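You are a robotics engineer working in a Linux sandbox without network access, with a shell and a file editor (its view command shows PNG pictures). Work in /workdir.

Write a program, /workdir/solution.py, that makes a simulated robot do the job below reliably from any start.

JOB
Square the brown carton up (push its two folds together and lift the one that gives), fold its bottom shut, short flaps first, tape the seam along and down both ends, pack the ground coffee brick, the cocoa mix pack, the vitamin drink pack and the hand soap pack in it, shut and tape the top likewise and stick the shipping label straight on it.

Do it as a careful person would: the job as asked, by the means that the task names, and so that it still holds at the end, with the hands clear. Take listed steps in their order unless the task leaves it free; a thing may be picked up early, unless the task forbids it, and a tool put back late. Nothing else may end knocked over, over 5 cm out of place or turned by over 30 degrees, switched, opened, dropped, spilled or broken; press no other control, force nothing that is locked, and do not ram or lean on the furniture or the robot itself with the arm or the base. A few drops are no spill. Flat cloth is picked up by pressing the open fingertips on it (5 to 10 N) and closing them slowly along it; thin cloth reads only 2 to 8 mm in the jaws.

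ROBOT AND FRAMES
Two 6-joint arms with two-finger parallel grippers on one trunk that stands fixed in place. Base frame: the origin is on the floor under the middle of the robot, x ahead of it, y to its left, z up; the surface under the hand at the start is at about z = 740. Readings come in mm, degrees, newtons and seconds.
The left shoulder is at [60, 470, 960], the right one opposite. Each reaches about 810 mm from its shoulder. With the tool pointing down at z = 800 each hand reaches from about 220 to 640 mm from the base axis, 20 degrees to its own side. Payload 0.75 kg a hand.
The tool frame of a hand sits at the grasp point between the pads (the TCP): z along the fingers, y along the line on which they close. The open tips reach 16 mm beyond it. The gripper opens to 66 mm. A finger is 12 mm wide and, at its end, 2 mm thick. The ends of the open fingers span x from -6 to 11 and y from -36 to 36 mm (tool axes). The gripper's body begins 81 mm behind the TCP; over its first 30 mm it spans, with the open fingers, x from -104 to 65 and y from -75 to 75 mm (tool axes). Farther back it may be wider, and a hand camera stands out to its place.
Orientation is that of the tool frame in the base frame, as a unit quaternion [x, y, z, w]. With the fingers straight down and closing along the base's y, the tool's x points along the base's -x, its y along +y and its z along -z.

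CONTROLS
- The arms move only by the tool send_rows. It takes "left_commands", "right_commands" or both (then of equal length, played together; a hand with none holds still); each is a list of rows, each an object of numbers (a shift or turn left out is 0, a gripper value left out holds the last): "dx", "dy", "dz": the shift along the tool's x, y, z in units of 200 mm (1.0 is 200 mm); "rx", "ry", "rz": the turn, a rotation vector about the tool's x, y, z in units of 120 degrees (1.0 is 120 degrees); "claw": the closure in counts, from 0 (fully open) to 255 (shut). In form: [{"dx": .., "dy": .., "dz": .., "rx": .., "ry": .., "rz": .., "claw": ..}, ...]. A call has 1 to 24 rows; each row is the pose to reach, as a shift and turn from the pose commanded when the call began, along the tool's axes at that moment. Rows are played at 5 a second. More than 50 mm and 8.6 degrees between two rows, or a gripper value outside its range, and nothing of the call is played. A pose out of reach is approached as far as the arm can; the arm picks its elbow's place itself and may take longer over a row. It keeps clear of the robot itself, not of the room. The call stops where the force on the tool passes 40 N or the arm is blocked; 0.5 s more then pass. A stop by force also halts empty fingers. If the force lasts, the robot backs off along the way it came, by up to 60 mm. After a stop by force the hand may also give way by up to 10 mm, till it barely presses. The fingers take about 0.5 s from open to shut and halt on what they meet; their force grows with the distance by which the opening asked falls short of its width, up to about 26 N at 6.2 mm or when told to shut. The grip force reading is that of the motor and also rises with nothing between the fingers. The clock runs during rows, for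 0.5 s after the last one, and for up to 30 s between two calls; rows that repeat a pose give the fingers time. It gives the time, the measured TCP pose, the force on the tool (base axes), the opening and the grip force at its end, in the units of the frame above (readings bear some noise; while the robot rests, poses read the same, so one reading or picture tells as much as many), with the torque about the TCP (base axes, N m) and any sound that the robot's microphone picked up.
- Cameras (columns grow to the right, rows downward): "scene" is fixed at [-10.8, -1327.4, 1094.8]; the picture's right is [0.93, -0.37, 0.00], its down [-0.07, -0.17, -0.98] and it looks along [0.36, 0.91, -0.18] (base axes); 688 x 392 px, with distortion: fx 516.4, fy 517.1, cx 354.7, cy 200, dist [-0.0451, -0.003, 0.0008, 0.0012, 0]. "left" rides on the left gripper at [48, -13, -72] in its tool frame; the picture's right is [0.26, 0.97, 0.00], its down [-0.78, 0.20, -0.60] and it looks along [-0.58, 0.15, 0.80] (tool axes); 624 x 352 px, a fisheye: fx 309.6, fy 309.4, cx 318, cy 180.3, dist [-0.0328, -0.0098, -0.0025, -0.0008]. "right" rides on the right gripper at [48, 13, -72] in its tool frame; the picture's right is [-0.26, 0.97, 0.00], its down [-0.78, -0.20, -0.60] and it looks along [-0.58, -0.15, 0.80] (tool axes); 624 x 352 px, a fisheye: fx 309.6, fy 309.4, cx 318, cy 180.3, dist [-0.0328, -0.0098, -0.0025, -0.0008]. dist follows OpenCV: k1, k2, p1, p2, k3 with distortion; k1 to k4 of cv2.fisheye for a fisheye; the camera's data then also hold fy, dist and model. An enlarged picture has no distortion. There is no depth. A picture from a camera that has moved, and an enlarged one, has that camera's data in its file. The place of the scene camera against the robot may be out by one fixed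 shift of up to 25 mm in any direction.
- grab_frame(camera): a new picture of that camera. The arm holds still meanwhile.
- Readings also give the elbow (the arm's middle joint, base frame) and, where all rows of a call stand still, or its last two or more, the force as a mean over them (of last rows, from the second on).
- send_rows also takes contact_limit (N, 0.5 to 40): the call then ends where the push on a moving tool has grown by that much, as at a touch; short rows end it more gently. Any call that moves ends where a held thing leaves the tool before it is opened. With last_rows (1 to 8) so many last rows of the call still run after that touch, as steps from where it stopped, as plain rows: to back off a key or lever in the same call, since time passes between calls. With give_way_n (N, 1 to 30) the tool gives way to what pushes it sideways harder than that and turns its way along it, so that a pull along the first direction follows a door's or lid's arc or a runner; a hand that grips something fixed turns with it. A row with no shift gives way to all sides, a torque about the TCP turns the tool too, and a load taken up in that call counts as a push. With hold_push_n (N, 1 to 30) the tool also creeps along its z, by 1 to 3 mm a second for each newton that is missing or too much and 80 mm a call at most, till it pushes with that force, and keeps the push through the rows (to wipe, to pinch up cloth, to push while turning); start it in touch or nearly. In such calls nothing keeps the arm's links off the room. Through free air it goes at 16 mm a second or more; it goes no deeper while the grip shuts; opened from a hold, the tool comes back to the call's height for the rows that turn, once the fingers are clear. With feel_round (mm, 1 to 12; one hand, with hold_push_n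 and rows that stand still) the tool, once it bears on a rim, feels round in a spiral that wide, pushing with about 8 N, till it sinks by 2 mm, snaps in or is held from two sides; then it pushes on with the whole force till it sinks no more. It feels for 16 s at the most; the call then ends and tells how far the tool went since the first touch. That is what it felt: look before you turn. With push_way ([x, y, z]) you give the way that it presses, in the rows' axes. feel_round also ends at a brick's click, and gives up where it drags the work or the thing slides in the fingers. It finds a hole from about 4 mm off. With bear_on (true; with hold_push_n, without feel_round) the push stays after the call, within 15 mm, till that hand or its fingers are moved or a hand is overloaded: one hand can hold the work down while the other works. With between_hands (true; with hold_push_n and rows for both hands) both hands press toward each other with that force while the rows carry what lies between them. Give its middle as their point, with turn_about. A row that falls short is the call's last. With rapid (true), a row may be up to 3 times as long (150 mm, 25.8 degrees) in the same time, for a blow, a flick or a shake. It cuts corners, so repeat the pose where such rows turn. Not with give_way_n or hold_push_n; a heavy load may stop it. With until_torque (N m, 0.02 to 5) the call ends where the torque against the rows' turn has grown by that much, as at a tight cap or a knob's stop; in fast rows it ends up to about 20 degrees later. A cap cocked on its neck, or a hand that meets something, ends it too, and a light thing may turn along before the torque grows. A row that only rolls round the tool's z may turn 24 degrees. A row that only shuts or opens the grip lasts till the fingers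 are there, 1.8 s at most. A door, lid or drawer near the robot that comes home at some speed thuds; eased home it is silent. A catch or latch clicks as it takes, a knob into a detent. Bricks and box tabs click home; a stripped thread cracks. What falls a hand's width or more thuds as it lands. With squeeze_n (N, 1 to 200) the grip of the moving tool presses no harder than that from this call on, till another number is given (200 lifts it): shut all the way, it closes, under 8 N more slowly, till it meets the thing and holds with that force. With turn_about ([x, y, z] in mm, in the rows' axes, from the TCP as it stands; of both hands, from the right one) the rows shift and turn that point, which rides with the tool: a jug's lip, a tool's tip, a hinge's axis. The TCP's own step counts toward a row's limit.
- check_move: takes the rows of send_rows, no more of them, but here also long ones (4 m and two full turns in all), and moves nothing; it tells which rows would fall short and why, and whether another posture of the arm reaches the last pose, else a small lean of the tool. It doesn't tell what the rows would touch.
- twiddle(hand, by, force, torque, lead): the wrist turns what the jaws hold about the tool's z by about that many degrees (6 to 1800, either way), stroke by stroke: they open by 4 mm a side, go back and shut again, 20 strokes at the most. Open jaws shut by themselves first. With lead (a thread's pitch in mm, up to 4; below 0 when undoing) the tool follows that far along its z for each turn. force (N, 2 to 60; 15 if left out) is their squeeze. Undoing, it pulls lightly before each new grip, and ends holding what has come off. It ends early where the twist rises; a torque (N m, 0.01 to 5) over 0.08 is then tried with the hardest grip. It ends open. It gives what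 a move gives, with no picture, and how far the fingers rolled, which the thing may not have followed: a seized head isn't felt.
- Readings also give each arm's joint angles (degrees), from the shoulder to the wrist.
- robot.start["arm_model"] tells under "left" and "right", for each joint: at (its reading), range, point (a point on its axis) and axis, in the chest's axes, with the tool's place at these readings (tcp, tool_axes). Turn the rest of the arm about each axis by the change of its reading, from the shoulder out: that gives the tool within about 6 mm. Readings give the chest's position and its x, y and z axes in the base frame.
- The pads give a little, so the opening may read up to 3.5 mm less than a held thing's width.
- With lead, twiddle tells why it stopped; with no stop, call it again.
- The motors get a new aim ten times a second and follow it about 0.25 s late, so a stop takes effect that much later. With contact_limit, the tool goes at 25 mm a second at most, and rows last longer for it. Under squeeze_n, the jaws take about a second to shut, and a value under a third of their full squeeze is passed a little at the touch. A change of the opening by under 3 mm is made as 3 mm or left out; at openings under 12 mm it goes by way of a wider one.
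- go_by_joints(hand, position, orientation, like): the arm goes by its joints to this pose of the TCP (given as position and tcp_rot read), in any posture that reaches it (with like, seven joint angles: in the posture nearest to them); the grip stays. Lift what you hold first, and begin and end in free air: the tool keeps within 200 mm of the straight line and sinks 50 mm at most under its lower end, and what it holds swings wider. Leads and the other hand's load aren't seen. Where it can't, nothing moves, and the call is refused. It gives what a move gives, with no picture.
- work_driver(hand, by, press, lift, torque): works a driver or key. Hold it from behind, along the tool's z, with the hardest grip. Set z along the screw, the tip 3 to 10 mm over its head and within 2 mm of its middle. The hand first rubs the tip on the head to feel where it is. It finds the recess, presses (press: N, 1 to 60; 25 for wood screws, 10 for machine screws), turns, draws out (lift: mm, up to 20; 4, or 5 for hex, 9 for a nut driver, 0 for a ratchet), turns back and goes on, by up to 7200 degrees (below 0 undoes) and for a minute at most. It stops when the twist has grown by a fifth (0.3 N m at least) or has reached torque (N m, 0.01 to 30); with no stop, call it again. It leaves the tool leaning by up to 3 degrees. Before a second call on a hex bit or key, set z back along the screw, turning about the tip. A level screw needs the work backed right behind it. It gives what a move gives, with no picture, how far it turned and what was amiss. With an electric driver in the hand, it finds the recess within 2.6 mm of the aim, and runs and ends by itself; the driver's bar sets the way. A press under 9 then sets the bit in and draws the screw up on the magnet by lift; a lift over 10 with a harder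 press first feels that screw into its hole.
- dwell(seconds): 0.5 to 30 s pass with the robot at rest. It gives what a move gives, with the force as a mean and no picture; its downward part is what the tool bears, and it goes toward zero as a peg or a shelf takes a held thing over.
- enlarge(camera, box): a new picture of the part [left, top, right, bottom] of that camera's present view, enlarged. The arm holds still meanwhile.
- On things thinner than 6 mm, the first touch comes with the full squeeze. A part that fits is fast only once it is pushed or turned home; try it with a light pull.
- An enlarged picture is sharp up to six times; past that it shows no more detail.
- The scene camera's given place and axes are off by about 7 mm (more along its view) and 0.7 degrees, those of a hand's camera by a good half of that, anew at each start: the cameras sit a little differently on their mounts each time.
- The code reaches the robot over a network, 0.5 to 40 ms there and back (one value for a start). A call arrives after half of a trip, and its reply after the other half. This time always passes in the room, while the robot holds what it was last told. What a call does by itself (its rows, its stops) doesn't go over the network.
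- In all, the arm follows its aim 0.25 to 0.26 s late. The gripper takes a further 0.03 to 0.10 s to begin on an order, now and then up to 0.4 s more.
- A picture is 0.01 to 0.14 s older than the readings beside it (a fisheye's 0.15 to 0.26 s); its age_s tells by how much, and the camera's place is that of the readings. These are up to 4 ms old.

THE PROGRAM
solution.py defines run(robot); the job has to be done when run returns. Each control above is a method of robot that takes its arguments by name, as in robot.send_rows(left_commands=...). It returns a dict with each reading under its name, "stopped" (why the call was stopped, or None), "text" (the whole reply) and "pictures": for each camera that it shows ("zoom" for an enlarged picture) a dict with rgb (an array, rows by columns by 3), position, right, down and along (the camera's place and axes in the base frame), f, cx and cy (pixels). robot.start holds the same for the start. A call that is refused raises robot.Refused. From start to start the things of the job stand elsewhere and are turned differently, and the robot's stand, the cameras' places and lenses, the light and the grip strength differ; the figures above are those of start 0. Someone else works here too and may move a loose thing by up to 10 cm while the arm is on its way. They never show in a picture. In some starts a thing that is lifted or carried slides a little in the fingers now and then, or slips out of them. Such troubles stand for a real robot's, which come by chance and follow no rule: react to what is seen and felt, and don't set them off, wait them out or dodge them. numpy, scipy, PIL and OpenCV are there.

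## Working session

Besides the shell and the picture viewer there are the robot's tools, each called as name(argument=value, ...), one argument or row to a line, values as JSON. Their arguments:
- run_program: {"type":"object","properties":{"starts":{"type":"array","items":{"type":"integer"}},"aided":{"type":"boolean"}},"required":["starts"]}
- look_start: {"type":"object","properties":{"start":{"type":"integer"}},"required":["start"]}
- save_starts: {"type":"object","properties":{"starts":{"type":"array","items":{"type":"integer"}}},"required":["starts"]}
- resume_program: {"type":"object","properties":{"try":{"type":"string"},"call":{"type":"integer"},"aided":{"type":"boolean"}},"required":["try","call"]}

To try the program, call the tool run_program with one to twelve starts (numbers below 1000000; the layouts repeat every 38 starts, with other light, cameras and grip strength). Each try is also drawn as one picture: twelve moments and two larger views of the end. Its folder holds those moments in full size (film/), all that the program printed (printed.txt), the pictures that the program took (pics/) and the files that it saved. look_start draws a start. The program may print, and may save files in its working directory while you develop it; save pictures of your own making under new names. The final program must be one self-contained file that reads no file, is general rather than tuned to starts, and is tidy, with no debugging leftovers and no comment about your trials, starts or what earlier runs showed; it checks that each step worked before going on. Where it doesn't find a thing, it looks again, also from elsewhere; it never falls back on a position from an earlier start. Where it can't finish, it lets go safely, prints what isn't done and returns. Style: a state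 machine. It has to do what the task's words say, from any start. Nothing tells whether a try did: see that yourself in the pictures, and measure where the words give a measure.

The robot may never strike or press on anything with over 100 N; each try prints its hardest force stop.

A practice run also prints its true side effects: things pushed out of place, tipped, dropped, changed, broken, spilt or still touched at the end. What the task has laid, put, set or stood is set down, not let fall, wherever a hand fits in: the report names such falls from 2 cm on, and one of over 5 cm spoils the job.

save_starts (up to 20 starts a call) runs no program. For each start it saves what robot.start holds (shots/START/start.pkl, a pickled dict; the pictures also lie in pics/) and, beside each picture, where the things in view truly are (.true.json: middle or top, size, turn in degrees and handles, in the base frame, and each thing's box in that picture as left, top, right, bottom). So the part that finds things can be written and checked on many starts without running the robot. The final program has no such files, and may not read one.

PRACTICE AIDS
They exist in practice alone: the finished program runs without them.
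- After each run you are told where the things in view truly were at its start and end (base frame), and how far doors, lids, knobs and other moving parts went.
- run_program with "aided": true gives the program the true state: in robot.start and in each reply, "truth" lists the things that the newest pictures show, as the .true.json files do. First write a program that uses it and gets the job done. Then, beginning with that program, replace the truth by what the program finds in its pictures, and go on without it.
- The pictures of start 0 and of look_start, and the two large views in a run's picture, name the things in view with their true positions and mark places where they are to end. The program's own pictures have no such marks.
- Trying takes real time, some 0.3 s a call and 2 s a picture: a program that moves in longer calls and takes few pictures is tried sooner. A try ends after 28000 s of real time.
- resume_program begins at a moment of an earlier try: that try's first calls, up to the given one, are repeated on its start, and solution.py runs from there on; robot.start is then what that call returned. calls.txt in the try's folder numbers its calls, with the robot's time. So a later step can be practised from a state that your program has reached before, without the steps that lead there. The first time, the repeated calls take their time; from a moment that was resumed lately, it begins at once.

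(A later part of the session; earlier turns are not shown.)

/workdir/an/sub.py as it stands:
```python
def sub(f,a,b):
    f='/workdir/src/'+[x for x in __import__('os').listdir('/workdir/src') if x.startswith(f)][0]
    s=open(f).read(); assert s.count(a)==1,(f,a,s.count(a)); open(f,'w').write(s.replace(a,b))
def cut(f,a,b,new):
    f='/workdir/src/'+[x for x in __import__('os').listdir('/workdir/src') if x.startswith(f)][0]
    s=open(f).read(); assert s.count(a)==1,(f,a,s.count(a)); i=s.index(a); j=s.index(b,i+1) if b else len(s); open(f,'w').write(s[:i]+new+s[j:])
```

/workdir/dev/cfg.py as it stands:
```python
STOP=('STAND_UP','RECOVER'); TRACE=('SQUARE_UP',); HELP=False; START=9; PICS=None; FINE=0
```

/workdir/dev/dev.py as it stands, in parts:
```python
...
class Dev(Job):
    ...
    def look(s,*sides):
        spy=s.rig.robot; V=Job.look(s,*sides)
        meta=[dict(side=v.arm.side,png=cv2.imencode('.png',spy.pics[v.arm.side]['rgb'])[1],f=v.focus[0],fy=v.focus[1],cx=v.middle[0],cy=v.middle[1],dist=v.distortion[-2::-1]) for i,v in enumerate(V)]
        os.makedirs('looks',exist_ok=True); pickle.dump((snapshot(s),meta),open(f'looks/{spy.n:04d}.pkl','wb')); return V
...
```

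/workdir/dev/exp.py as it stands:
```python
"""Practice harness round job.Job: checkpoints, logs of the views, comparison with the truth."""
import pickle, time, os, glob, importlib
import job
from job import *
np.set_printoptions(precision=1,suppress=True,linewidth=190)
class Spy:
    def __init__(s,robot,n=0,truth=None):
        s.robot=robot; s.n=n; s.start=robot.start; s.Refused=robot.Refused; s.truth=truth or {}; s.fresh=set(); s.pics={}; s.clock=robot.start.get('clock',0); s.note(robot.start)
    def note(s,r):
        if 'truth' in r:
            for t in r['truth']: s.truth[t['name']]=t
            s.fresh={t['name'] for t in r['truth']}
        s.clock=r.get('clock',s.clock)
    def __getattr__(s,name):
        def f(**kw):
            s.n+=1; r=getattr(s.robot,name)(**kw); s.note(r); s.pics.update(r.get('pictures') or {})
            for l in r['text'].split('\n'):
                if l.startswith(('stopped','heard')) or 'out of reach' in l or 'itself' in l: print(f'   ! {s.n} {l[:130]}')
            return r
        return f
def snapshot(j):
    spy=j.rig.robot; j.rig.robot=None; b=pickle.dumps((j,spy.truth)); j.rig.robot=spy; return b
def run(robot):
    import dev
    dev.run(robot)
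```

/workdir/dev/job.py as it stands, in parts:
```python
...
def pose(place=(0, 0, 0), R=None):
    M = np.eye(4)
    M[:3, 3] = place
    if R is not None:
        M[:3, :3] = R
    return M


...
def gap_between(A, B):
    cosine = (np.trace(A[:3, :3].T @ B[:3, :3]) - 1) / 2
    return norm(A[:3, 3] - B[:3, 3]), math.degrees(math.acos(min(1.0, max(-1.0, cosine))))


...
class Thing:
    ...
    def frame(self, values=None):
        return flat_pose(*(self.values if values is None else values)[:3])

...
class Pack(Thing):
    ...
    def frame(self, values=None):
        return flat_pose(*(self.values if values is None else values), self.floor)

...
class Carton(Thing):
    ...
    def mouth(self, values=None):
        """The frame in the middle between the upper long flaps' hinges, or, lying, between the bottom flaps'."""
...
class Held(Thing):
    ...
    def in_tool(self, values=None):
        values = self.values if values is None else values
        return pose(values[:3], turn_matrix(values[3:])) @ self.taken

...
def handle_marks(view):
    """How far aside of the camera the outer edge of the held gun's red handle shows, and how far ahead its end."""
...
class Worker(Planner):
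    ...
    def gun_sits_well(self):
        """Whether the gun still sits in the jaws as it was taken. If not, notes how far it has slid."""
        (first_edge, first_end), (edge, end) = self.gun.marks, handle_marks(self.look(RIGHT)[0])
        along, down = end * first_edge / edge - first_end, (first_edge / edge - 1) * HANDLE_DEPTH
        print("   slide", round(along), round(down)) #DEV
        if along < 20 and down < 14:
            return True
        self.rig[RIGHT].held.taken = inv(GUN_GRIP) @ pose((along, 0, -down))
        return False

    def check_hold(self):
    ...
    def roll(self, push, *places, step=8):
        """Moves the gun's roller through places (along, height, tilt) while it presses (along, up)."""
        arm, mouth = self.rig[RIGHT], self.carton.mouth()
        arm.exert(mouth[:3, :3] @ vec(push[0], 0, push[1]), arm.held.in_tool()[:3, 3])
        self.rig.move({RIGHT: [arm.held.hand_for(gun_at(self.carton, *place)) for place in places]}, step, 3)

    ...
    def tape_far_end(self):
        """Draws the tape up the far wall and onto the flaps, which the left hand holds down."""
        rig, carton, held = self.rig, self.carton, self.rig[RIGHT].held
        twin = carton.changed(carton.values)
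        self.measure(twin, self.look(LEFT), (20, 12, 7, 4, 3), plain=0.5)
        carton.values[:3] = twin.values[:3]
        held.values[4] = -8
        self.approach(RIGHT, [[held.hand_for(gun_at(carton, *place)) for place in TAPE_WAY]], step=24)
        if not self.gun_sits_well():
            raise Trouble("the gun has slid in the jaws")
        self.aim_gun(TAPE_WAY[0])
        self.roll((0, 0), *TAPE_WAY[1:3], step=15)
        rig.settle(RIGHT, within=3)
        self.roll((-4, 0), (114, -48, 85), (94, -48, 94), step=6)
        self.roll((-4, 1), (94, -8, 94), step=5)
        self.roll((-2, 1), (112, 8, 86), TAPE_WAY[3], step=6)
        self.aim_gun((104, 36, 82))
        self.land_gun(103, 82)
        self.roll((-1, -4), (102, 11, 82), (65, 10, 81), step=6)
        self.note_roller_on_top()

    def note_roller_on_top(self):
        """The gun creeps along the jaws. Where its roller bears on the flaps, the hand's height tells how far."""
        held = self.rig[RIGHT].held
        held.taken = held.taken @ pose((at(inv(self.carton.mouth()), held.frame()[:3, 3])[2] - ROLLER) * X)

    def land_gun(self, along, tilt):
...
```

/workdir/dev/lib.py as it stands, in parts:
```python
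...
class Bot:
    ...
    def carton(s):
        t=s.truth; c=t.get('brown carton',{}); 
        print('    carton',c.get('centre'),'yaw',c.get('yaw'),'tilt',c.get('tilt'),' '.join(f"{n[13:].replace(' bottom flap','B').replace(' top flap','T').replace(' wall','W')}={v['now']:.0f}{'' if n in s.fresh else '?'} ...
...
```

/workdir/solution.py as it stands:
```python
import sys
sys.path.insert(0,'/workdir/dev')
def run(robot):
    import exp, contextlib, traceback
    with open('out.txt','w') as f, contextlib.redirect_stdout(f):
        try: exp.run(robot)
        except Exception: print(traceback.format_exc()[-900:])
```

```bash
cd /workdir && cat src/d_sight.py; cat final.sh devmode.sh build.sh; ls dev an; cat dev/peek.py
```

```text
# ---------------------------------------------------------------------------------------------
# Measuring in pictures
# ---------------------------------------------------------------------------------------------

def above(value, limit, softness):
    return np.clip(0.5 + (value - limit) / softness, 0, 1)


def chroma(rgb):
    logs = np.log(rgb + 4)
    return logs[..., 0] - logs[..., 1], logs[..., 1] - logs[..., 2]


def card_chroma(views, carton=None):
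    """The carton's colour as one camera shows it: the densest bright tan in its pictures, or on the flat carton."""
    rgb = np.concatenate([view.rgb.reshape(-1, 3) for view in views])
    if carton:
        points = at(carton.frame(), list(itertools.product(range(-100, 251, 5), range(-115, 116, 5), [10])))
        rgb = np.concatenate([sample(view.rgb, view.project(points[view.sees(points)])) for view in views])
    rgb = rgb[(rgb[:, 0] > 110) & (rgb[:, 0] < 248)]
    counts, a_bins, b_bins = np.histogram2d(*chroma(rgb), (40, 36), ((0.13, 0.33), (0.26, 0.44)), weights=rgb[:, 1] ** 2)
    i, j = np.unravel_index(cv2.GaussianBlur(counts, (0, 0), 1.5).argmax(), counts.shape)
    return (a_bins[i] + 0.0025, b_bins[j] + 0.0025) if counts.any() else views[0].arm.card


def tint_map(rgb, card, tint):
    """How much each pixel has the named colour, 0 to 1. Colours are told relative to the carton's."""
    a, b = chroma(rgb)
    burnt = rgb.min(2) > 235
    a, b, light = np.where(burnt, -0.21, a - card[0]), np.where(burnt, -0.31, b - card[1]), rgb.max(2)
    redness = a - 0.75 * b
    border = 0.2 * b + 0.17 - 0.22 * above(rgb[..., 0], 243, 10)    # of yellow and orange; glare cuts the red off
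    tests = {
        "card": lambda: (above(0.06, redness, 0.04), above(b, -0.11, 0.05), above(0.2, b, 0.1), above(a, -0.26, 0.1)),
        "wood": lambda: (above(redness, 0.06, 0.04), above(0.32, redness, 0.1), above(0.22, b, 0.1), above(b, -0.3, 0.1)),
        "yellow": lambda: (above(-0.15, redness, 0.06), above(b, 0.1, 0.1), above(border, a, 0.05), above(a, -0.28, 0.08)),
        "orange": lambda: (above(b, 0.11, 0.06), above(a, border, 0.05), above(b + 0.22, a, 0.1)),
        "tape": lambda: (above(b, 0.11, 0.06), above(a, 0.2 * b - 0.05, 0.05), above(b + 0.15, a, 0.1)),
        "purple": lambda: (above(-0.5, b, 0.15), above(redness, 0.33, 0.1)),
        "green": lambda: (above(-0.36, a, 0.15), above(b, -0.3, 0.1)),
        "red": lambda: (above(redness, 0.5, 0.2), above(0.25, b, 0.1), above(b, -0.5, 0.1)),
        "white": lambda: (above(-0.19, b, 0.06), above(-0.12, a, 0.06), above(a, -0.36, 0.06), above(light, 160, 40)),
    }[tint]()
    result = np.prod(tests + (above(light, 30, 20),), axis=0).astype(np.float32)
    return result if tint in ("card", "wood", "red") else without_lettering(result)


def without_lettering(shares):
    """Fills each patch of a tint up to its convex hull."""
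    mask = cv2.morphologyEx((shares > 0.5).astype(np.uint8), cv2.MORPH_OPEN, np.ones((3, 3)))
    mask = cv2.morphologyEx(mask, cv2.MORPH_CLOSE, cv2.getStructuringElement(cv2.MORPH_ELLIPSE, (9, 9)))
    filled = np.zeros_like(shares)
    for patch in cv2.findContours(mask, cv2.RETR_EXTERNAL, cv2.CHAIN_APPROX_SIMPLE)[0]:
        cv2.fillConvexPoly(filled, cv2.convexHull(patch), 1)
    return np.maximum(shares, cv2.erode(filled, np.ones((3, 3))))


def sample(image, pixels):
    """The image's values at the pixels (columns, rows); zero outside of it."""
    shape, count = pixels.shape[:-1], pixels.size // 2
    grid = np.zeros((-(-max(count, 1) // 1000) * 1000, 2), np.float32)
    grid[:count] = np.clip(pixels.reshape(-1, 2), -9, 9999)
    values = cv2.remap(image, grid.reshape(-1, 1000, 2), None, cv2.INTER_LINEAR)
    return values.reshape(-1, *image.shape[2:])[:count].reshape(shape + image.shape[2:])


class View:
    """A picture of a hand's camera, with where the arms stood for it."""

    def __init__(self, picture, rig, side):
        self.arm, self.q = rig[side], rig[side].q.copy()
        self.rgb = cv2.GaussianBlur(picture["rgb"].astype(np.float32), (0, 0), 0.7)
        self.focus, self.middle = vec(picture["f"], picture["fy"]), vec(picture["cx"], picture["cy"])
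        self.distortion = np.r_[picture["dist"][::-1], 1]
        self.jitter = np.zeros(6)
        self.tints = {}
        self.free = self.free_pixels(rig)

    def camera(self, errors=None, jitter=None):
        jitter = self.jitter if jitter is None else jitter
        errors = self.arm.errors if errors is None else errors
        return camera_pose(self.arm.side, self.q, errors) @ pose(jitter[:3], turn_matrix(jitter[3:]))

    def eye(self):
        return self.camera()[:3, 3]

    def project(self, points, camera=None):
        camera = self.camera() if camera is None else camera
        local = (points - camera[:3, 3]) @ camera[:3, :3]
        radius = np.hypot(local[..., 0], local[..., 1]) + 1e-9
        angle = np.minimum(np.arctan2(radius, local[..., 2]), 1.4)
        return self.middle + self.focus * local[..., :2] * (angle * np.polyval(self.distortion, angle**2) / radius)[..., None]

    def rays(self, pixels):
        flat = (pixels - self.middle) / self.focus
        radius = np.linalg.norm(flat, axis=-1) + 1e-9
        angle = np.minimum(radius, 1.2)
        for _ in range(8):
            angle = np.minimum(radius / np.polyval(self.distortion, angle**2), 1.4)
        local = np.concatenate([flat * (np.sin(angle) / radius)[..., None], np.cos(angle)[..., None]], -1)
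        return local @ self.camera()[:3, :3].T

    def free_pixels(self, rig):
        """1 where the picture shows neither the robot nor the lens's rim."""
        height, width = self.rgb.shape[:2]
        grid = np.stack(np.meshgrid(np.arange(2, width, 4), np.arange(2, height, 4)), -1).astype(float)
        opening = max(self.arm.width, 0)
        screens = finger_boxes(self.arm.tool(), opening, 2) + rig[other(self.arm.side)].own_boxes()
        covered = hidden(self.eye(), self.eye() + 500 * self.rays(grid).reshape(-1, 3), screens).reshape(grid.shape[:2])
        covered |= np.linalg.norm(grid - self.middle, axis=-1) > 303
        covered = cv2.dilate(covered.astype(np.uint8), np.ones((3, 3)))
        return cv2.resize(1 - covered, (width, height), interpolation=cv2.INTER_NEAREST).astype(np.float32)

    def tint(self, name):
        if name not in self.tints:
            self.tints[name] = tint_map(self.rgb, self.arm.card, name)
        return self.tints[name]

    def contrast(self):
        """How sharply the picture changes at each pixel, 0 to 1."""
        if "contrast" not in self.tints:
            logs = np.log(self.rgb + 25)
            slope = np.sqrt((cv2.Sobel(logs, -1, 1, 0) ** 2 + cv2.Sobel(logs, -1, 0, 1) ** 2).mean(2))
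            self.tints["contrast"] = cv2.GaussianBlur(np.minimum(slope, 1), (0, 0), 0.8)
        return self.tints["contrast"]

    def sees(self, points, screens=()):
        return (sample(self.free, self.project(points)) > 0.99) & ~hidden(self.eye(), points, screens)


def contour(piece, eye, spacing):
    """Points on a part's outline as the eye sees it, with the outline's direction, in the part's frame."""
    half, local = piece.half, at(inv(piece.place), eye)
    if piece.kind == "disc":
        angles = np.linspace(0, 2 * np.pi, max(12, int(2 * np.pi * half[0] / spacing)), endpoint=False)
        ring = np.column_stack([np.cos(angles), np.sin(angles), 0 * angles])
        return ring * half[0] + Z * half[2] * np.sign(local[2]), np.cross(Z, ring)
    points, ways, thin = [], [], int(np.argmin(half))
    for k in range(3):
        i, j = (k + 1) % 3, (k + 2) % 3
        count = max(1, round(2 * half[k] / spacing))
        for si, sj in ((1, 1), (1, -1), (-1, 1), (-1, -1)):
            if piece.kind == "solid":
                shown = (si * local[i] > half[i]) != (sj * local[j] > half[j])
            else:
                shown = k != thin and (si if thin == i else sj) * local[thin] > 0
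            if shown:
                edge = np.zeros((count, 3))
                edge[:, i], edge[:, j] = si * half[i], sj * half[j]
                edge[:, k] = ((np.arange(count) + 0.5) / count * 2 - 1) * half[k]
                points.append(edge)
                ways.append(np.tile(np.eye(3)[k], (count, 1)))
    return (np.concatenate(points), np.concatenate(ways)) if points else (np.zeros((0, 3)), np.zeros((0, 3)))


class Outline:
    """The visible outline of one thing in one view, as points that are tied to its parts."""

    def __init__(self, view, thing, screens, spacing=9):
        self.view, self.thing = view, thing
        camera, parts = view.camera(), thing.parts(thing.values)
        eye = camera[:3, 3]
        found = [(i, *contour(p, eye, max(3, spacing * norm(p.place[:3, 3] - eye) / 310)))
                 for i, p in enumerate(parts) if p.kind]
        self.owner = np.concatenate([np.full(len(points), i) for i, points, _ in found])
        self.local = np.concatenate([points for _, points, _ in found])
        places = np.array([p.place for p in parts])[self.owner]
        points = self.points(parts)
        ways = np.einsum("nij,nj->ni", places[:, :3, :3], np.concatenate([ways for _, _, ways in found]))
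        outward = np.cross(ways, points - eye)
        outward /= np.linalg.norm(outward, axis=1, keepdims=True) + 1e-9
        outward *= np.where(((points - places[:, :3, 3]) * outward).sum(1) < 0, -1, 1)[:, None]
        own = [(p.place, p.half) for p in parts if p.kind != "disc"]
        keep = view.sees(points + 0.7 * outward, own + list(screens)) & (np.linalg.norm(points - eye, axis=1) < 650)
        self.owner, self.local, self.outward = self.owner[keep], self.local[keep], outward[keep]
        points, ways = points[keep], ways[keep]
        tinted = [(p.place, p.half) for p in parts if p.kind]
        self.outer = ~hidden(eye, eye + 9 * (points + 5 * self.outward - eye), tinted)
        self.pixels = view.project(points, camera)
        along = view.project(points + ways, camera) - self.pixels
        along /= np.linalg.norm(along, axis=1, keepdims=True) + 1e-9
        self.normals = np.column_stack([-along[:, 1], along[:, 0]])
        flip = ((view.project(points + self.outward, camera) - self.pixels) * self.normals).sum(1) < 0
        self.normals[flip] *= -1

    def points(self, parts):
        places = np.array([p.place for p in parts])[self.owner]
        return np.einsum("nij,nj->ni", places[:, :3, :3], self.local) + places[:, :3, 3]

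    def edges(self, radius, plain):
        """For each point, how far outward the picture's edge lies (pixels), and whether one was found.

        An edge is a change of colour where the thing's tint ends; plain is the weight of other changes.
        """
        step = 0.5 if radius < 8 else 1.0
        side = round(3 / step)
        offsets = step * np.arange(-round(radius / step) - side, round(radius / step) + side + 1)
        grid = self.pixels[:, None] + offsets[:, None] * self.normals[:, None]
        along = (self.normals[:, ::-1] * (1, -1))[:, None]
        colours = sum(sample(self.view.rgb, grid + k * along) for k in (-1.5, 0, 1.5)) / 3
        tints = np.cumsum(sample(self.view.tint(self.thing.tint), grid), 1)
        free = sample(self.view.free, grid) > 0.99
        count = len(offsets) - 2 * side

        def moved(array, by):
            return array[:, side + by:side + by + count]

        near = max(1, round(0.5 / step))
        change = np.linalg.norm(moved(colours, near) - moved(colours, -near), axis=2) / (2 * near * step)
        change /= moved(colours, 0).mean(2) + 30
        ending = (moved(tints, -1) - moved(tints, -side) - moved(tints, side - 1) + moved(tints, 0)) / (side - 1)
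        window = 1 - 0.5 * (offsets[side:-side] / radius) ** 2
        score = np.sqrt(change) * (plain + np.maximum(ending, 0)) * window * (moved(free, -side) & moved(free, side))
        rows, best = np.arange(len(score)), score.argmax(1)
        found = (score[rows, best] > 0.05) & (change[rows, best] > 0.025) & (best > 0) & (best < count - 1)
        for _ in range(2):
            best = np.clip(best, 1, count - 2)
            best = best - 1 + np.column_stack([change[rows, best + k] for k in (-1, 0, 1)]).argmax(1)
        best = np.clip(best, 1, count - 2)
        a, b, c = (change[rows, best + k] for k in (-1, 0, 1))
        return offsets[side + best] + step * np.clip(0.5 * (a - c) / np.minimum(a - 2 * b + c, -1e-9), -1, 1), found


ERROR_DOUBT = np.r_[[2.5] * 6, [15] * 3, [3.5] * 3, [0.45] * 3]
JITTER_DOUBT = vec(0.4, 0.4, 0.4, 0.08, 0.08, 0.08)


def fit(views, things, radii, screens=(), calibrate=False, plain=0.0):
    """Moves the things, and with calibrate the arms' errors too, till their outlines lie on the pictures' edges.

    Returns, for each thing, how many points of its silhouette lie on an edge and how many are in view.
    """
    arms = list(dict.fromkeys(view.arm for view in views)) if calibrate else []
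    blocks = [(thing, "values", thing.values.copy(), thing.doubt()) for thing in things]
    blocks += [(arm, "errors", np.zeros(15), ERROR_DOUBT) for arm in arms]
    blocks += [(view, "jitter", np.zeros(6), JITTER_DOUBT) for view in views]
    ends = np.cumsum([len(block[2]) for block in blocks])
    columns = {block[0]: np.arange(end - len(block[2]), end) for block, end in zip(blocks, ends)}
    expected, doubt = (np.concatenate([block[i] for block in blocks]) for i in (2, 3))
    support = {}
    for radius in radii:
        now = np.concatenate([getattr(owner, name) for owner, name, _, _ in blocks])
        variants = {thing: [thing.parts(thing.values + 0.02 * e) for e in np.vstack([0 * thing.values, np.eye(len(thing.values))])]
                    for thing in things}
        slopes, misses, support = [], [], {thing: np.zeros(2, int) for thing in things}
        for view in views:
            camera = view.camera()
            cameras = [(columns[view][i], view.camera(jitter=view.jitter + 0.02 * e)) for i, e in enumerate(np.eye(6))]
            if calibrate:
                cameras += [(columns[view.arm][i], view.camera(view.arm.errors + 0.02 * e)) for i, e in enumerate(np.eye(15))]
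            for thing in things:
                others = [(p.place, p.half) for o in things if o is not thing for p in variants[o][0]]
                outline = Outline(view, thing, others + list(screens))
                if len(outline.pixels) < 4:
                    continue
                offsets, found = outline.edges(radius, plain)
                support[thing] += (outline.outer & found & (np.abs(offsets) < 1.5)).sum(), outline.outer.sum()
                points = outline.points(variants[thing][0])
                moves = [(column, view.project(points, moved)) for column, moved in cameras]
                moves += [(column, view.project(outline.points(parts), camera))
                          for column, parts in zip(columns[thing], variants[thing][1:])]
                slope = np.zeros((len(points), len(now)))
                for column, pixels in moves:
                    slope[:, column] = ((pixels - outline.pixels) * outline.normals).sum(1) / 0.02
                slopes.append(slope[found] * doubt)
                misses.append(offsets[found])
        if not slopes:
            break
        A, b, noise = np.concatenate(slopes), np.concatenate(misses), max(0.7, radius / 4)
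        back = (expected - now) / np.maximum(doubt, 1e-9)
        change, weights = np.zeros(len(now)), np.ones(len(b))
        for widen in (3, 2, 1, 1, 1):
            weights = 1 / (1 + ((b - A @ change) / (noise * widen)) ** 2) / (2 * noise) ** 2
            change = np.linalg.solve(A.T @ (A * weights[:, None]) + np.eye(len(now)), A.T @ (weights * b) + back)
        for owner, name, _, _ in blocks:
            setattr(owner, name, (now + change * doubt)[columns[owner]])
    return support


Area = namedtuple("Area", "x y step")
WHOLE_TABLE = Area(np.arange(120, 860, 4.0), np.arange(-900, 760, 4.0), 4.0)


def area_round(place, radius, step=3.0):
    return Area(*(np.arange(middle - radius, middle + radius, step) for middle in place[:2]), step)


def cells_of(area, height):
    return np.stack(np.meshgrid(area.x, area.y, [height], indexing="ij"), -1)[:, :, 0]


def top_view(views, tint, height, area, screens=()):
    """A map of the level plane at this height: how much each cell has the tint, and by how many views it is seen."""
    points = cells_of(area, height).reshape(-1, 3)
    total, count = np.zeros((2, len(points)))
    for view in views:
        near = np.flatnonzero(np.linalg.norm(points - view.eye(), axis=1) < 2.6 * (view.eye()[2] - height))
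        near = near[view.sees(points[near], screens)]
        total[near] += sample(view.tint(tint), view.project(points[near]))
        count[near] += 1
    return (total / np.maximum(count, 1)).reshape(len(area.x), -1), count.reshape(len(area.x), -1)


def find(thing, views, area, taken=()):
    """Puts the thing where its footprint best matches the views from above. Returns the match, up to 1.

    Its middle is not looked for in the boxes that are taken.
    """
    shares, count = top_view(views, thing.tint, thing.top, area)
    shares *= np.minimum(count, 2) / min(2, len(views))
    allowed = np.all([distances(cells_of(area, TABLE + 10), *b) > 0 for b in taken], 0)
    tinted = [p for p in thing.parts(np.r_[0, 0, 0, thing.values[3:]]) if p.kind]
    corners = skin([(p.place, p.half) for p in tinted], 500)
    middle = np.r_[(corners.min(0) + corners.max(0))[:2] / 2, 0]
    cells = int(np.linalg.norm((corners - middle)[:, :2], axis=1).max() / area.step) + 6
    grid = cells_of(Area(*[np.arange(-cells, cells + 1) * area.step] * 2, area.step), 0)
    best = -1
    for yaw in range(0, thing.period, 5):
        inside = np.zeros(grid.shape[:2], np.uint8)
        for p in tinted:
            local = (grid @ rot(Z, yaw) + middle + p.place[2, 3] * Z - p.place[:3, 3]) @ p.place[:3, :3]
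            inside |= np.hypot(local[..., 0], local[..., 1]) < p.half[0] if p.kind == "disc" else \
                (np.abs(local) < p.half + 1).all(-1)
        ring = cv2.dilate(inside, np.ones((9, 9))) - inside
        match = cv2.filter2D(shares, -1, inside / inside.sum() - 0.8 * ring / ring.sum(), borderType=cv2.BORDER_CONSTANT)
        match = np.where(allowed, match, -1)
        if match.max() > best:
            best = match.max()
            i, j = np.unravel_index(match.argmax(), match.shape)
            thing.values = np.r_[vec(area.x[i], area.y[j]) - (rot(Z, yaw) @ middle)[:2], yaw, thing.values[3:]]
    return best


def search(thing, views):
    """The thing's values with the place, anywhere near its last one, at which its silhouette best covers its tint."""
    shifts = range(-140, 141, 20)
    spots = thing.values[:3] + np.array(list(itertools.product(shifts, shifts, range(-48, 49, 12))))
    corners = at(inv(thing.frame()), thing.landmarks())
    points, cover = np.array([at(flat_pose(*spot), corners) for spot in spots]), np.zeros(len(spots))
    for view in views:
        gains = ((2 * view.tint(thing.tint) - 1) * view.free)[::4, ::4]
        for i, pixels in enumerate((view.project(points) / 4).round().astype(np.int32)):
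            cover[i] += (gains * cv2.fillConvexPoly(np.zeros(gains.shape, np.uint8), cv2.convexHull(pixels), 1)).sum()
    return np.r_[spots[cover.argmax()], thing.values[3:]]


def flap_scores(carton, flap, angles, views):
    """For each angle of a flap: how well its free edges show, unless the card's colour speaks against that angle."""
    half, boxes = carton.hinges()[flap][1] / 2 - 3, carton.boxes()
    rim = [(x, 0, Carton.FLAP) for x in np.arange(-half, half, 3)]
    rim += [(x, 0, z) for x in (-half, half) for z in range(30, Carton.FLAP, 5)]
    face = list(itertools.product(np.linspace(8 - half, half - 8, 9), [0], range(8, Carton.FLAP, 12)))
    frames, own = np.array([carton.flap(flap, angle) for angle in angles]), 3 * (flap - Carton.FAR) + 1
    screens, edges, cover = boxes[::3] + (boxes[7::3] if flap < Carton.LEFT_FLAP else []), 1, 0
    rims, faces = (np.array([at(M, points) for M in frames]) for points in (rim, face))
    for view in views:
        shown = view.sees(rims.reshape(-1, 3), screens).reshape(len(angles), -1)
        edges *= ((sample(view.contrast(), view.project(rims)) * shown).sum(1) + 4.5) / (shown.sum(1) + 15)
        eye, points = view.eye(), faces.reshape(-1, 3)
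        backed = hidden(eye, eye + 3 * (points - eye), boxes[:own] + boxes[own + 1:])
        gains = (sample(view.tint("card"), view.project(points)) - np.where(backed, 1, 0.5)) * view.sees(points, screens)
        cover += gains.reshape(len(angles), -1).mean(1) * np.abs(frames[:, :3, 1] @ unit(eye - faces.mean((0, 1))))
    return edges * (cover > cover.max() - 0.25)


def scanned_flaps(carton, views):
    """The standing carton's values, with each upper flap at another angle if it shows clearly better there."""
    twin = carton.changed(carton.values)
    for flap in (Carton.LEFT_FLAP, Carton.RIGHT_FLAP, Carton.FAR, Carton.NEAR):
        angles = np.arange(-46, 92 if flap < Carton.LEFT_FLAP else 62, 2)
        scores = flap_scores(twin, flap, angles, views)
        present = scores[np.abs(angles - twin.values[flap]) < 8].max(initial=0)
        if scores.max() > 1.3 * present and (scores.max() > 0.45 ** len(views) or present == 0):
            twin.values[flap] = angles[scores.argmax()]
    return twin.values


def handle_marks(view):
    """How far aside of the camera the outer edge of the held gun's red handle shows, and how far ahead its end."""
    place, red = view.arm.tool() @ inv(GUN_GRIP), view.tint("red") * (view.rgb[..., 0] - view.rgb[..., 1])
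    eye, (x, y, _) = at(inv(place), view.eye()), GUN_GRIP[:3, 3]

    def last_red(first, direction):
        points = first + np.outer(np.arange(0, 45, 0.25), direction)
        profile = sample(red, view.project(at(place, points)))
        return (points[profile > max(20, 0.4 * profile.max())] @ direction).max(initial=first @ direction)

    edge = np.median([last_red(vec(x + step, y - 22, 8), Y) for step in (-9, -6, -3)])
    return max(edge - eye[1], 10), last_red(vec(x - 5, edge - 16, 8), X) - eye[0]


def tape_shows(view, points, across):
    """Whether both halves of the tape show at each of these points of its track: in another colour than the card, or glossy."""
    gains = []
    for side in (-1, 1):
        logs = np.log(4 + sample(view.rgb, view.project(points[:, None] + side * np.outer((9, 15, 38, 44, 50), across))))
        change = logs[:, :2] - np.median(logs[:, 2:], 1, keepdims=True)
        shade = np.minimum(change.mean(2, keepdims=True), 0)
        gains.append(np.linalg.norm(change - shade, axis=2).max(1))
    print("   gains", np.round(np.min(gains, 0) * 100).astype(int)) #DEV
    return np.min(gains, 0) > 0.09


def slit_darkness(carton, views):
    """How much darker a flat carton is where the slits between its upper flaps should be, than beside them."""
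    along = Carton.WIDTH - Carton.LENGTH / 2 + np.arange(-12, 12.1, 1.0)
    across = np.r_[-118:-58:4, 60:120:4]
    points = at(carton.frame(), np.stack(np.meshgrid(along, across, [10], indexing="ij"), -1).reshape(-1, 3))
    dips = [0]
    for view in views:
        seen = view.sees(points).reshape(len(along), -1).all(0)
        if seen.sum() > 5:
            profile = sample(view.rgb, view.project(points)).mean(1).reshape(len(along), -1)[:, seen].mean(1)
            dips.append(1 - profile.min() / np.median(profile))
    return np.mean(dips)


def table_limits(views):
    """The table's near and left edges, and boxes for the leaflet that stands at its back."""
    area = WHOLE_TABLE
    wood, count = top_view(views, "wood", TABLE, area)

    def edge(profile, places, low, high, otherwise):
        steps = np.convolve(profile, np.r_[[0.2] * 5, [-0.2] * 5], "same") * ((places > low) & (places < high))
        return places[steps.argmax()] if steps.max() > 0.25 else otherwise

    middle, beside = np.abs(area.y + 100) < 350, np.abs(area.x - 480) < 180
    near = edge(np.percentile(wood[:, middle], 60, axis=1), area.x, 150, 340, 200)
    left = edge(-np.percentile(wood[beside], 60, axis=0), area.y, 180, 700, 450)
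    last = np.array([area.x[(column > 0.2) & (area.x < 830)].max(initial=0) for column in wood.T])
    blocked = (last > 520) & (last < 800) & (area.y > -700) & (area.y < left - 50) & (count[area.x < 830][-1] > 0)
    leaflet = [box(pose((last[band][blocked[band]].min(), area.y[band].mean(), TABLE), rot(Y, 25)), (0, 150), span(100), (0, 330))
               for band in np.array_split(np.arange(len(last)), len(last) // 20) if blocked[band].sum() > 4]
    return near, left, leaflet
#!/bin/bash
# builds the self-contained solution.py
cd /workdir; ./build.sh; grep -v '#DEV' dev/job.py > solution.py; python3 -c "import ast;ast.parse(open('/workdir/solution.py').read())"; wc -l solution.py
#!/bin/bash
cd /workdir; ./build.sh; cp dev/stub.py solution.py
#!/bin/bash
cd /workdir; cat src/[a-z]_*.py > dev/job.py; python3 -c "import ast;ast.parse(open('/workdir/dev/job.py').read())"; wc -l dev/job.py
an:
cal1.pkl
cal1.py
cal2.py
cal3.py
cl1.py
col.pkl
col.py
col2.py
design.py
drop.py
drop2.py
drop3.py
dry.py
ed1.py
erect.py
fl.py
fl2.py
fl3.py
fl4.py
fric.py
fric2.py
g2.py
gun1.py
hist.py
hs.py
hs2.py
insp.py
lab.py
layouts.py
lb.py
lf.py
lv.py
packfit.py
plan1.py
plat.py
prof.py
sag.pkl
sag.py
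sag2.py
sag3.py
sf.py
spots.py
sub.py
sum.py
sv.py
sv2.py
t1.py
t3.py
t4.py
t5.py
t6.py
t7.py
tab2.py
tables.py
tapes.py
tc.py
tips.py
tips2.py
tp2.py
tp3.py
turn.py
turn1.py
turn2.py
tz.py

dev:
__pycache__
cal18.pkl
cam.py
cfg.py
dev.py
draw.py
exp.py
exp_survey.py
fitcam.py
job.py
kin.py
lib.py
off.py
peek.py
steps.py
stub.py
trial.py
import pickle,cv2,numpy as np
def run(robot):
    s=robot.start
    for k in ('left_position','right_position','left_wrist_force','right_wrist_force'): print(k,s.get(k))
    r=robot.grab_frame(camera='scene')
    for t in r['truth']:
        if t['name'] in('brown carton','brown carton left wall'): print(t['name'],t['centre'],t.get('yaw'),t.get('tilt'),t.get('now'))
    for c in ('left','right'):
        cv2.imwrite(f'v_{c}.png',robot.grab_frame(camera=c)['pictures'][c]['rgb'][...,::-1])
    cv2.imwrite('v_zoom.png',robot.enlarge(camera='scene',box=[200,110,460,330])['pictures']['zoom']['rgb'][...,::-1])
```

```bash
cd /workdir && python3 - <<'E'
import sys; sys.path.insert(0,'an')
from sub import *
sub('h','''        """Whether the gun still sits in the jaws as it was taken. If not, notes how far it has slid."""
        (first_edge, first_end), (edge, end) = self.gun.marks, handle_marks(self.look(RIGHT)[0])
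''','''        """Notes how far the gun has slid in the jaws. Returns whether it can still be worked with."""
        held = self.rig[RIGHT].held
        (first_edge, first_end), (edge, end) = self.gun.marks, handle_marks(self.look(RIGHT)[0])
''')
sub('h','''        if along < 20 and down < 14:
            return True
        self.rig[RIGHT].held.taken = inv(GUN_GRIP) @ pose((along, 0, -down))
        return False
''','''        well = along < 20 and down < 14
        held.values[:3] = held.taken[:3, :3] @ (vec(0.7 * along, 0, 0) if well else vec(along, 0, -down))
        return well
''')
sub('h','''        carton.values[:3] = twin.values[:3]
        held.values[4] = -8
''','''        print("   refit", np.round(gap_between(twin.mouth(), carton.mouth()), 1)) #DEV
        if np.less(gap_between(twin.mouth(), carton.mouth()), (10, 2.5)).all():
            carton.values[:3] = twin.values[:3]
        held.values[4] = -8
''')
sub('h','''        self.roll((-4, 1), (94, -8, 94), step=5)
''','''        for push_up, height in ((1, -8), (0, -46), (1, -8)):
            self.roll((-4, push_up), (94, height, 94), step=5)
''')
sub('h','''        self.note_roller_on_top()

    def note_roller_on_top''','''        self.note_roller_on_top()
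        self.roll((0, -4), (102, 10, 82), (65, 10, 81), step=6)

    def note_roller_on_top''')
sub('h','''        held.taken = held.taken @ pose((at(inv(self.carton.mouth()), held.frame()[:3, 3])[2] - ROLLER) * X)
''','''        held.values[:3] += held.in_tool()[:3, 0] * (at(inv(self.carton.mouth()), held.frame()[:3, 3])[2] - ROLLER)
''')
E
ls runs | tail -12; ls runs/116_start44 runs/116_start44/pics | tail -30; cat an/tc.py; cat dev/off.py; cat dev/dev.py
```

```text
116_start40
116_start41
116_start42
116_start44
116_start45
116_start46
116_start47
116_start48
117_start47
118_start47
119_start47
120_start47
796_right.json
796_right.png
799_right.json
799_right.png
802_right.json
802_right.png
811_right.json
811_right.png
814_right.json
814_right.png
817_right.json
817_right.png
820_right.json
820_right.png
823_right.json
823_right.png
826_right.json
826_right.png
835_right.json
835_right.png
838_right.json
838_right.png
842_right.json
842_right.png
845_right.json
845_right.png
848_right.json
848_right.png
851_right.json
851_right.png
import sys; sys.path.insert(0,'/workdir/dev')
from off import *
ims=[]
for a in sys.argv[2:]:
    r,n=a.split('@'); j,T,V=look(f'runs/{r}/looks/{int(n):04d}.pkl'); im=V[0].rgb.astype(np.uint8).copy(); cv2.putText(im,a,(5,15),0,.5,(0,255,0)); ims.append(im)
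sheet(ims,int(sys.argv[1]))
"""offline helpers"""
import sys; sys.path.insert(0,'/workdir/dev')
from draw import *
import dev, pickle, glob, time, os
np.set_printoptions(precision=1,suppress=True,linewidth=190)
def look(f,rig=None):
    b,meta=pickle.load(open(f,'rb')); j,truth=pickle.loads(b); d=os.path.dirname(os.path.dirname(f)); V=[]
    if rig is not None:
        for k in SIDES: rig[k].q=j.rig[k].q; rig[k].width=j.rig[k].width; rig[k].opening=j.rig[k].opening; rig[k].held=j.rig[k].held
    for m in meta:
        V.append(View(dict(m,rgb=cv2.imdecode(m['png'],1)),rig or j.rig,m['side']))
    return j,truth,V
def survey(d,n=8):
    F=sorted(glob.glob(f'/workdir/runs/{d}/looks/*.pkl'))[:n]; j,T,V=look(F[0])
    for f in F[1:]: _,T,v=look(f,j.rig); V+=v
    for k in SIDES: j.rig[k].card=card_chroma([v for v in V if v.arm.side==k])
    return j,T,V
from dev import true_place, i_
from exp import *
import cfg
def true_place(T,t):
    if isinstance(t,Pack): a=T[t.name]; return vec(*a['centre'][:2],a['yaw'])
    if isinstance(t,Carton): a=T['brown carton']; return vec(*a['centre'][:2],a['yaw'])
    if isinstance(t,(Feeder,Label)): a=T['shipping label']; return vec(*a['centre'][:2],a['yaw']+90)
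    a=T['red tape gun']; return vec(*at(flat_pose(*a['centre'][:2],a['yaw']),[142,-51,0])[:2],a['yaw'])
def i_(v): return str(np.round(v).astype(int).tolist()).replace(' ','')
class DevRig(Rig):
    def send(s,steps,options):
        n=len(next(iter(steps.values()))); k=getattr(cfg,'FINE',0) or n
        for i in range(0,n,k):
            try: Rig.send(s,{a:b[i:i+k] for a,b in steps.items()},options)
            finally: DevRig.job.trace(steps)
class Dev(Job):
    def say(s,*a): print(f'  {s.rig.robot.n}',*a,flush=True)
    def look(s,*sides):
        spy=s.rig.robot; V=Job.look(s,*sides)
        meta=[dict(side=v.arm.side,png=cv2.imencode('.png',spy.pics[v.arm.side]['rgb'])[1],f=v.focus[0],fy=v.focus[1],cx=v.middle[0],cy=v.middle[1],dist=v.distortion[-2::-1]) for i,v in enumerate(V)]
        os.makedirs('looks',exist_ok=True); pickle.dump((snapshot(s),meta),open(f'looks/{spy.n:04d}.pkl','wb')); return V
    def measure(s,thing,views,*a,**k):
        v0=thing.values.copy(); ok=Job.measure(s,thing,views,*a,**k); T=s.rig.robot.truth; e=''
        try:
            if isinstance(thing,Held): e='err'+i_(at(thing.frame(),at(inv(thing.thing.frame()),thing.thing.middle()))-T[thing.name.replace('tape gun','red tape gun')]['centre'])
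            elif isinstance(thing,Carton) and s.carton.stance!='flat': return ok
            else: d=thing.values[:3]-true_place(T,thing); d[2]=wrap(d[2],180); e='err'+i_(d)
        except KeyError: pass
        s.say('see',thing.name[:6],('' if ok>FITS else 'BAD ')+'%d/%d'%s.support,i_(thing.values),'by',i_(thing.values-v0),e); return ok
    def true_carton(s):
        T=s.rig.robot.truth; a=T.get('brown carton')
        if not a: return ''
        o=f"T{i_(a['centre'])} yaw {a['yaw']:.0f} tilt {a['tilt']:.0f} "
        o+=' '.join(f"{n.split()[2][0]}{n.split()[3][0].upper()}{v['now']:.0f}" for n,v in sorted(T.items()) if 'now' in v and n.startswith('brown') and abs(v['now'])>.9 and ('wall' not in n or 'left' in n))
        return o
    def zoom(s,P,w=getattr(cfg,"W",80),name=None):
        spy=s.rig.robot; c=pickle.load(open(f'/workdir/shots/{cfg.START}/start.pkl','rb'))['pictures']['scene']; d=P-c['position']; z=d@c['along']
        x,y=c['cx']+c['f']*(d@c['right'])/z,c['cy']+c['f']*(d@c['down'])/z
        r=spy.robot.enlarge(camera='scene',box=[int(x-w/2),int(y-w*.4),int(x+w/2),int(y+w*.4)]); spy.n+=1
        cv2.imwrite(f'v_{name or spy.n}.png',r['pictures']['zoom']['rgb'][...,::-1])
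    def trace(s,steps):
        spy=s.rig.robot
        if s.state.name not in cfg.TRACE: return
        if cfg.PICS and (P:=cfg.PICS(s,steps)) is not None: s.zoom(P)
        F=inv(s.carton.frame() if s.carton.lies() else s.carton.mouth()); o=''
        for k in steps: a=s.rig[k]; o+=f"{k[0]}{i_(at(F@a.tool(),END))} lag{i_(F[:3,:3]@a.lag())} F{i_(F[:3,:3]@a.force)} w{a.width:.0f} "
        h=s.rig[RIGHT].held
        if h and h.name=='tape gun' and s.state.name!='TAPE_SEAM':
            t=spy.truth['red tape gun']; M=inv(s.rig[RIGHT].tool()); c,hd=at(M,t['centre']),at(M,t['handles'][0]); d=unit((c-hd)*(1,0,1))
            s.say('roller gun z %.0f tilt %d'%(t['centre'][2],t['tilt']),'pivot %.0f along %.0f depth %.0f'%(np.degrees(np.arctan2(d[2],d[0]))-30,-hd@d,hd[0]*d[2]-hd[2]*d[0]),'y %.0f %.0f'%(c[1],hd[1]),'w',s.rig[RIGHT].width,'g',i_(10*M[:3,:3]@-Z),'red tape gun' in spy.fresh); return
        if h and h.name=='tape gun' and RIGHT in steps:
            t=spy.truth['red tape gun']; G=h.frame(); c=at(G,[-142,51,0]); e=unit(vec(*t['centre'])-t['handles'][0]); a=unit(c-at(G,[-235,34,0]))
            R=turn_matrix(np.degrees(np.cross(a,e))); tr=vec(*t['centre'])+R@(G[:3,3]-c)
            tv=s.true_values(); C=s.carton.moved(tv[:3]).mouth(); Ft=inv(C); ar=s.rig[RIGHT]
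            s.say('roller',i_(at(F,G[:3,3])),'true',i_(at(Ft,tr)),'tilt %.0f'%np.degrees(np.arctan2(-(R@G[:3,0])[2],(Ft[:3,:3]@R@G[:3,0])[0])),'lag',i_(F[:3,:3]@ar.lag()),'w%.1f'%ar.width,'box',i_(np.r_[at(F,C[:3,3])[:2],tv[2]-s.carton.values[2],spy.truth['brown carton']['centre'][2]%100])); return
        if s.state.name=='STOW_PACK':
            h=s.rig[LEFT].held
            if not h: return
            t=spy.truth[h.name]; tv=s.true_values(); C=s.carton.moved(tv[:3]).frame(); a=s.rig[LEFT]
            s.say('pack',i_(at(inv(s.carton.frame()),h.middle())),'true',i_(at(inv(C),t['centre'])),'tilt',t['tilt'],'yaw',int(wrap(t['yaw']-tv[2],180)),'lag',i_(a.lag()),'F',i_(a.force),'box',i_(tv)); return
        if 'LABEL' in s.state.name:
            t=spy.truth['shipping label']; tv=s.true_values(); L=s.carton.moved(tv[:3]).label_place()
            s.say(o,'label',i_(at(inv(L),t['centre'])),'yaw %.0f tilt %.0f'%(wrap(t['yaw']+90-tv[2],180),t['tilt']),i_(np.array(t['foot_top_z'])-L[2,3]),'box',i_(tv[:3])); return
        s.say(o,s.true_carton())
    def step(s):
        DevRig.job=s; s.rig.__class__=DevRig
        spy=s.rig.robot; os.makedirs('ck',exist_ok=True); open(f'ck/{spy.n:04d}_{s.state.name}_t{spy.clock:.0f}.pkl','wb').write(snapshot(s))
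        print(f'{spy.n} t={spy.clock:.0f} {s.state.name}',flush=True)
        if s.state.name in cfg.STOP and spy.n!=s.first: raise SystemError('stop')
        return Job.step(s)
    def true_values(s):
        T=s.rig.robot.truth; a=T['brown carton']; c=s.carton; th=T['brown carton left wall']['now']
        if c.lies(): return np.r_[a['centre'][:2],a['yaw'],th,0,0,0,0]
        end='top' if c.stance=='upright' else 'bottom'; yaw=wrap(a['yaw'],180); th=180-th if end=='top' else th; sn,cs=sincos(th)
        mid=vec(*a['centre'])-rot(Z,yaw)@vec(75*cs,75*sn+1.8,0); names=('right','left','front','back') if end=='top' else ('left','right','front','back')
        return np.r_[mid[:2],yaw,th,[T.get(f'brown carton {n} {end} flap',{'now':np.nan})['now'] for n in names]]
    def inspect(s,*guesses):
        Job.inspect(s,*guesses); t=s.true_values(); e=np.nan_to_num(s.carton.values-t); e[2]=wrap(e[2],180)
        s.say('insp %.2f'%s.share,s.carton.stance[:5],i_(s.carton.values),'err',i_(e),'' if s.rig.robot.truth['brown carton']['tilt'] in (0,90) else 'tilt %s'%s.rig.robot.truth['brown carton']['tilt'])
def load_ck(f):
    j,truth=pickle.load(open(f,'rb'))
    nm=f.split('/')[-1][5:].split('_t')[0]
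    if '/ck/' in f and nm in State.__members__: j.state=State[nm]
    class R: start=pickle.load(open('/workdir/shots/0/start.pkl','rb'))
    n=Job(R)
    for a,b in [(j,n),(j.rig,n.rig)]+list(zip(j.things(),n.things()))+[(j.rig[k],n.rig[k]) for k in SIDES]:
        for k,v in b.__dict__.items(): a.__dict__.setdefault(k,v)
    if j.packing_spot is None and j.closing_spot is not None:
        keep=j.closing_spot,j.squaring_spot; j.choose_spots(); j.closing_spot,j.squaring_spot=keep
    return j,truth
def run(robot):
    if robot.start.get('clock',0)>0:
        def d(f):
            if abs(int(f.split('_t')[-1][:-4])-robot.start['clock'])>4: return 1e9
            j=pickle.load(open(f,'rb'))[0]; return round(sum(norm(j.rig[k].reported[:3,3]-robot.start[k+'_position']) for k in SIDES),1) if 'left_position' in robot.start else 0
        f=min(sorted(glob.glob('/workdir/runs/*/ck/*'),reverse=True),key=d); j,truth=load_ck(f); print(d(f),end=' ')
        if d(f)>8: raise Exception('no checkpoint')
        print('from',f); j.rig.robot=Spy(robot,int(f.split('/')[-1][:4]),truth); j.visits.clear()
    else: j=Dev(Spy(robot))
    j.first=j.rig.robot.n
    try: j.run()
    except SystemError: pass
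import trial
if hasattr(trial,'patch'): trial.patch(Dev)
def halt(*a,**k): raise SystemError('halt')
for n in getattr(cfg,'HALT',()): setattr(Dev,n,halt)
```

```bash
cd /workdir && grep -n "" runs/116_start44/out.txt | sed -n '/FETCH_GUN/,$p' | tail -60 | cut -c1-170 | head -40; ls runs/116_start44/looks | tail -32 | tr '\n' ' '; python3 an/tc.py 2 116_start44@682 116_start44@685 116_start44@688 116_start44@691; for f in runs/*/out.txt; do grep -l "left the tool" $f; done | tr '\n' ' '
```

```text
129:  494 insp 0.73 uprig [335,29,-9,92,-3,-4,-33,-36] err [2,-3,0,0,-3,-4,0,-4] 
130:   inside [1.2 0.8 0.  0. ]
131:498 t=888 FETCH_PACK
132:  501 see vitami 58/59 [296,269,-179] by [0,0,0] err[4,-2,0]
133:506 t=898 STOW_PACK
134:  512 insp 0.73 uprig [335,29,-9,92,-3,-4,-32,-36] err [1,-3,0,0,-3,-4,1,-4] 
135:  517 see vitami 41/47 [0,1,-2,0,1,0] by [0,1,-2,0,1,0] err[4,-3,0]
136:523 t=936 CHECK_PACKS
137:  529 insp 0.74 uprig [335,29,-9,92,-3,-4,-34,-36] err [2,-3,0,0,-3,-4,-1,-4] 
138:   inside [1.  0.8 1.1 0. ]
139:533 t=950 FETCH_PACK
140:  536 see hand s BAD 0/46 [536,272,0] by [0,0,0] err[77,16,0]
141:536 t=953 FETCH_PACK
142:  539 see hand s 22/26 [461,253,0] by [-4,-2,0] err[2,-3,0]
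143:  542 see hand s 53/58 [462,254,-1] by [1,1,-1] err[3,-2,-1]
144:548 t=966 STOW_PACK
145:  554 insp 0.76 uprig [335,29,-9,92,-3,-4,-33,-36] err [2,-3,0,0,-3,-4,0,-4] 
146:  559 see hand s 37/40 [-1,0,-3,0,0,0] by [-1,0,-3,0,0,0] err[4,-2,1]
147:566 t=997 CHECK_PACKS
148:  572 insp 0.72 uprig [335,29,-9,92,-3,-4,-33,-36] err [1,-3,0,0,-3,-4,0,-4] 
149:   inside [1.  0.8 1.1 0.9]
150:576 t=1010 SPREAD_FLAPS
151:  582 insp 0.77 uprig [335,29,-9,92,-4,-4,-33,-36] err [1,-3,0,0,-4,-4,0,-4] 
152:594 t=1040 FOLD_SHORT_FLAPS
153:  600 insp 0.77 uprig [360,-81,-19,92,-1,-1,-33,-37] err [1,-3,-1,0,-1,-1,1,-3] 
154:607 t=1062 FOLD_SHORT_FLAPS
155:  613 insp 0.78 uprig [360,-83,-20,92,68,-1,-36,-37] err [3,-4,0,0,3,-1,-3,-3] 
156:620 t=1081 FOLD_SHORT_FLAPS
157:  626 insp 0.79 uprig [362,-84,-20,92,67,67,-36,-37] err [2,-4,-1,0,3,0,-2,-3] 
158:626 t=1087 FOLD_LONG_FLAPS
159:   lag right [-1. -0. -2.]
160:   lag left [ 3.  1. -2.]
161:   lag span [-6.  0.  4.]
162:647 t=1147 FETCH_GUN
163:  653 insp 0.81 uprig [359,-80,-18,92,90,90,90,90] err [2,-3,0,0,0,0,0,0] 
164:  656 see tape g 64/70 [671,-686,9] by [-1,-7,-1] err[-2,-3,0]
165:  659 see tape g 80/96 [672,-688,8] by [1,-2,0] err[-1,-5,-1]
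166:   slide 5 -7
167:668 t=1174 TAPE_SEAM
168:  671 roller [263,-94,126] true [290,-92,105] tilt 109 lag [184,-269,-32] w21.8 box [-3,2,0,92]
0668.pkl 0670.pkl 0682.pkl 0685.pkl 0688.pkl 0691.pkl 0694.pkl 0697.pkl 0706.pkl 0709.pkl 0712.pkl 0715.pkl 0718.pkl 0721.pkl 0730.pkl 0733.pkl 0736.pkl 0739.pkl 0742.pkl 0745.pkl 0754.pkl 0757.pkl 0760.pkl 0763.pkl 0766.pkl 0769.pkl 0778.pkl 0781.pkl 0784.pkl 0787.pkl 0790.pkl 0793.pkl runs/038_start18/out.txt runs/051_start18/out.txt runs/053_start18/out.txt runs/090_start2/out.txt runs/090_start5/out.txt runs/091_start1/out.txt runs/092_start1/out.txt runs/092_start5/out.txt runs/096_start1/out.txt runs/096_start10/out.txt runs/096_start12/out.txt runs/096_start5/out.txt runs/096_start9/out.txt runs/099_start10/out.txt runs/102_start10/out.txt runs/110_start13/out.txt runs/111_start13/out.txt runs/116_start41/out.txt runs/116_start44/out.txt 
```

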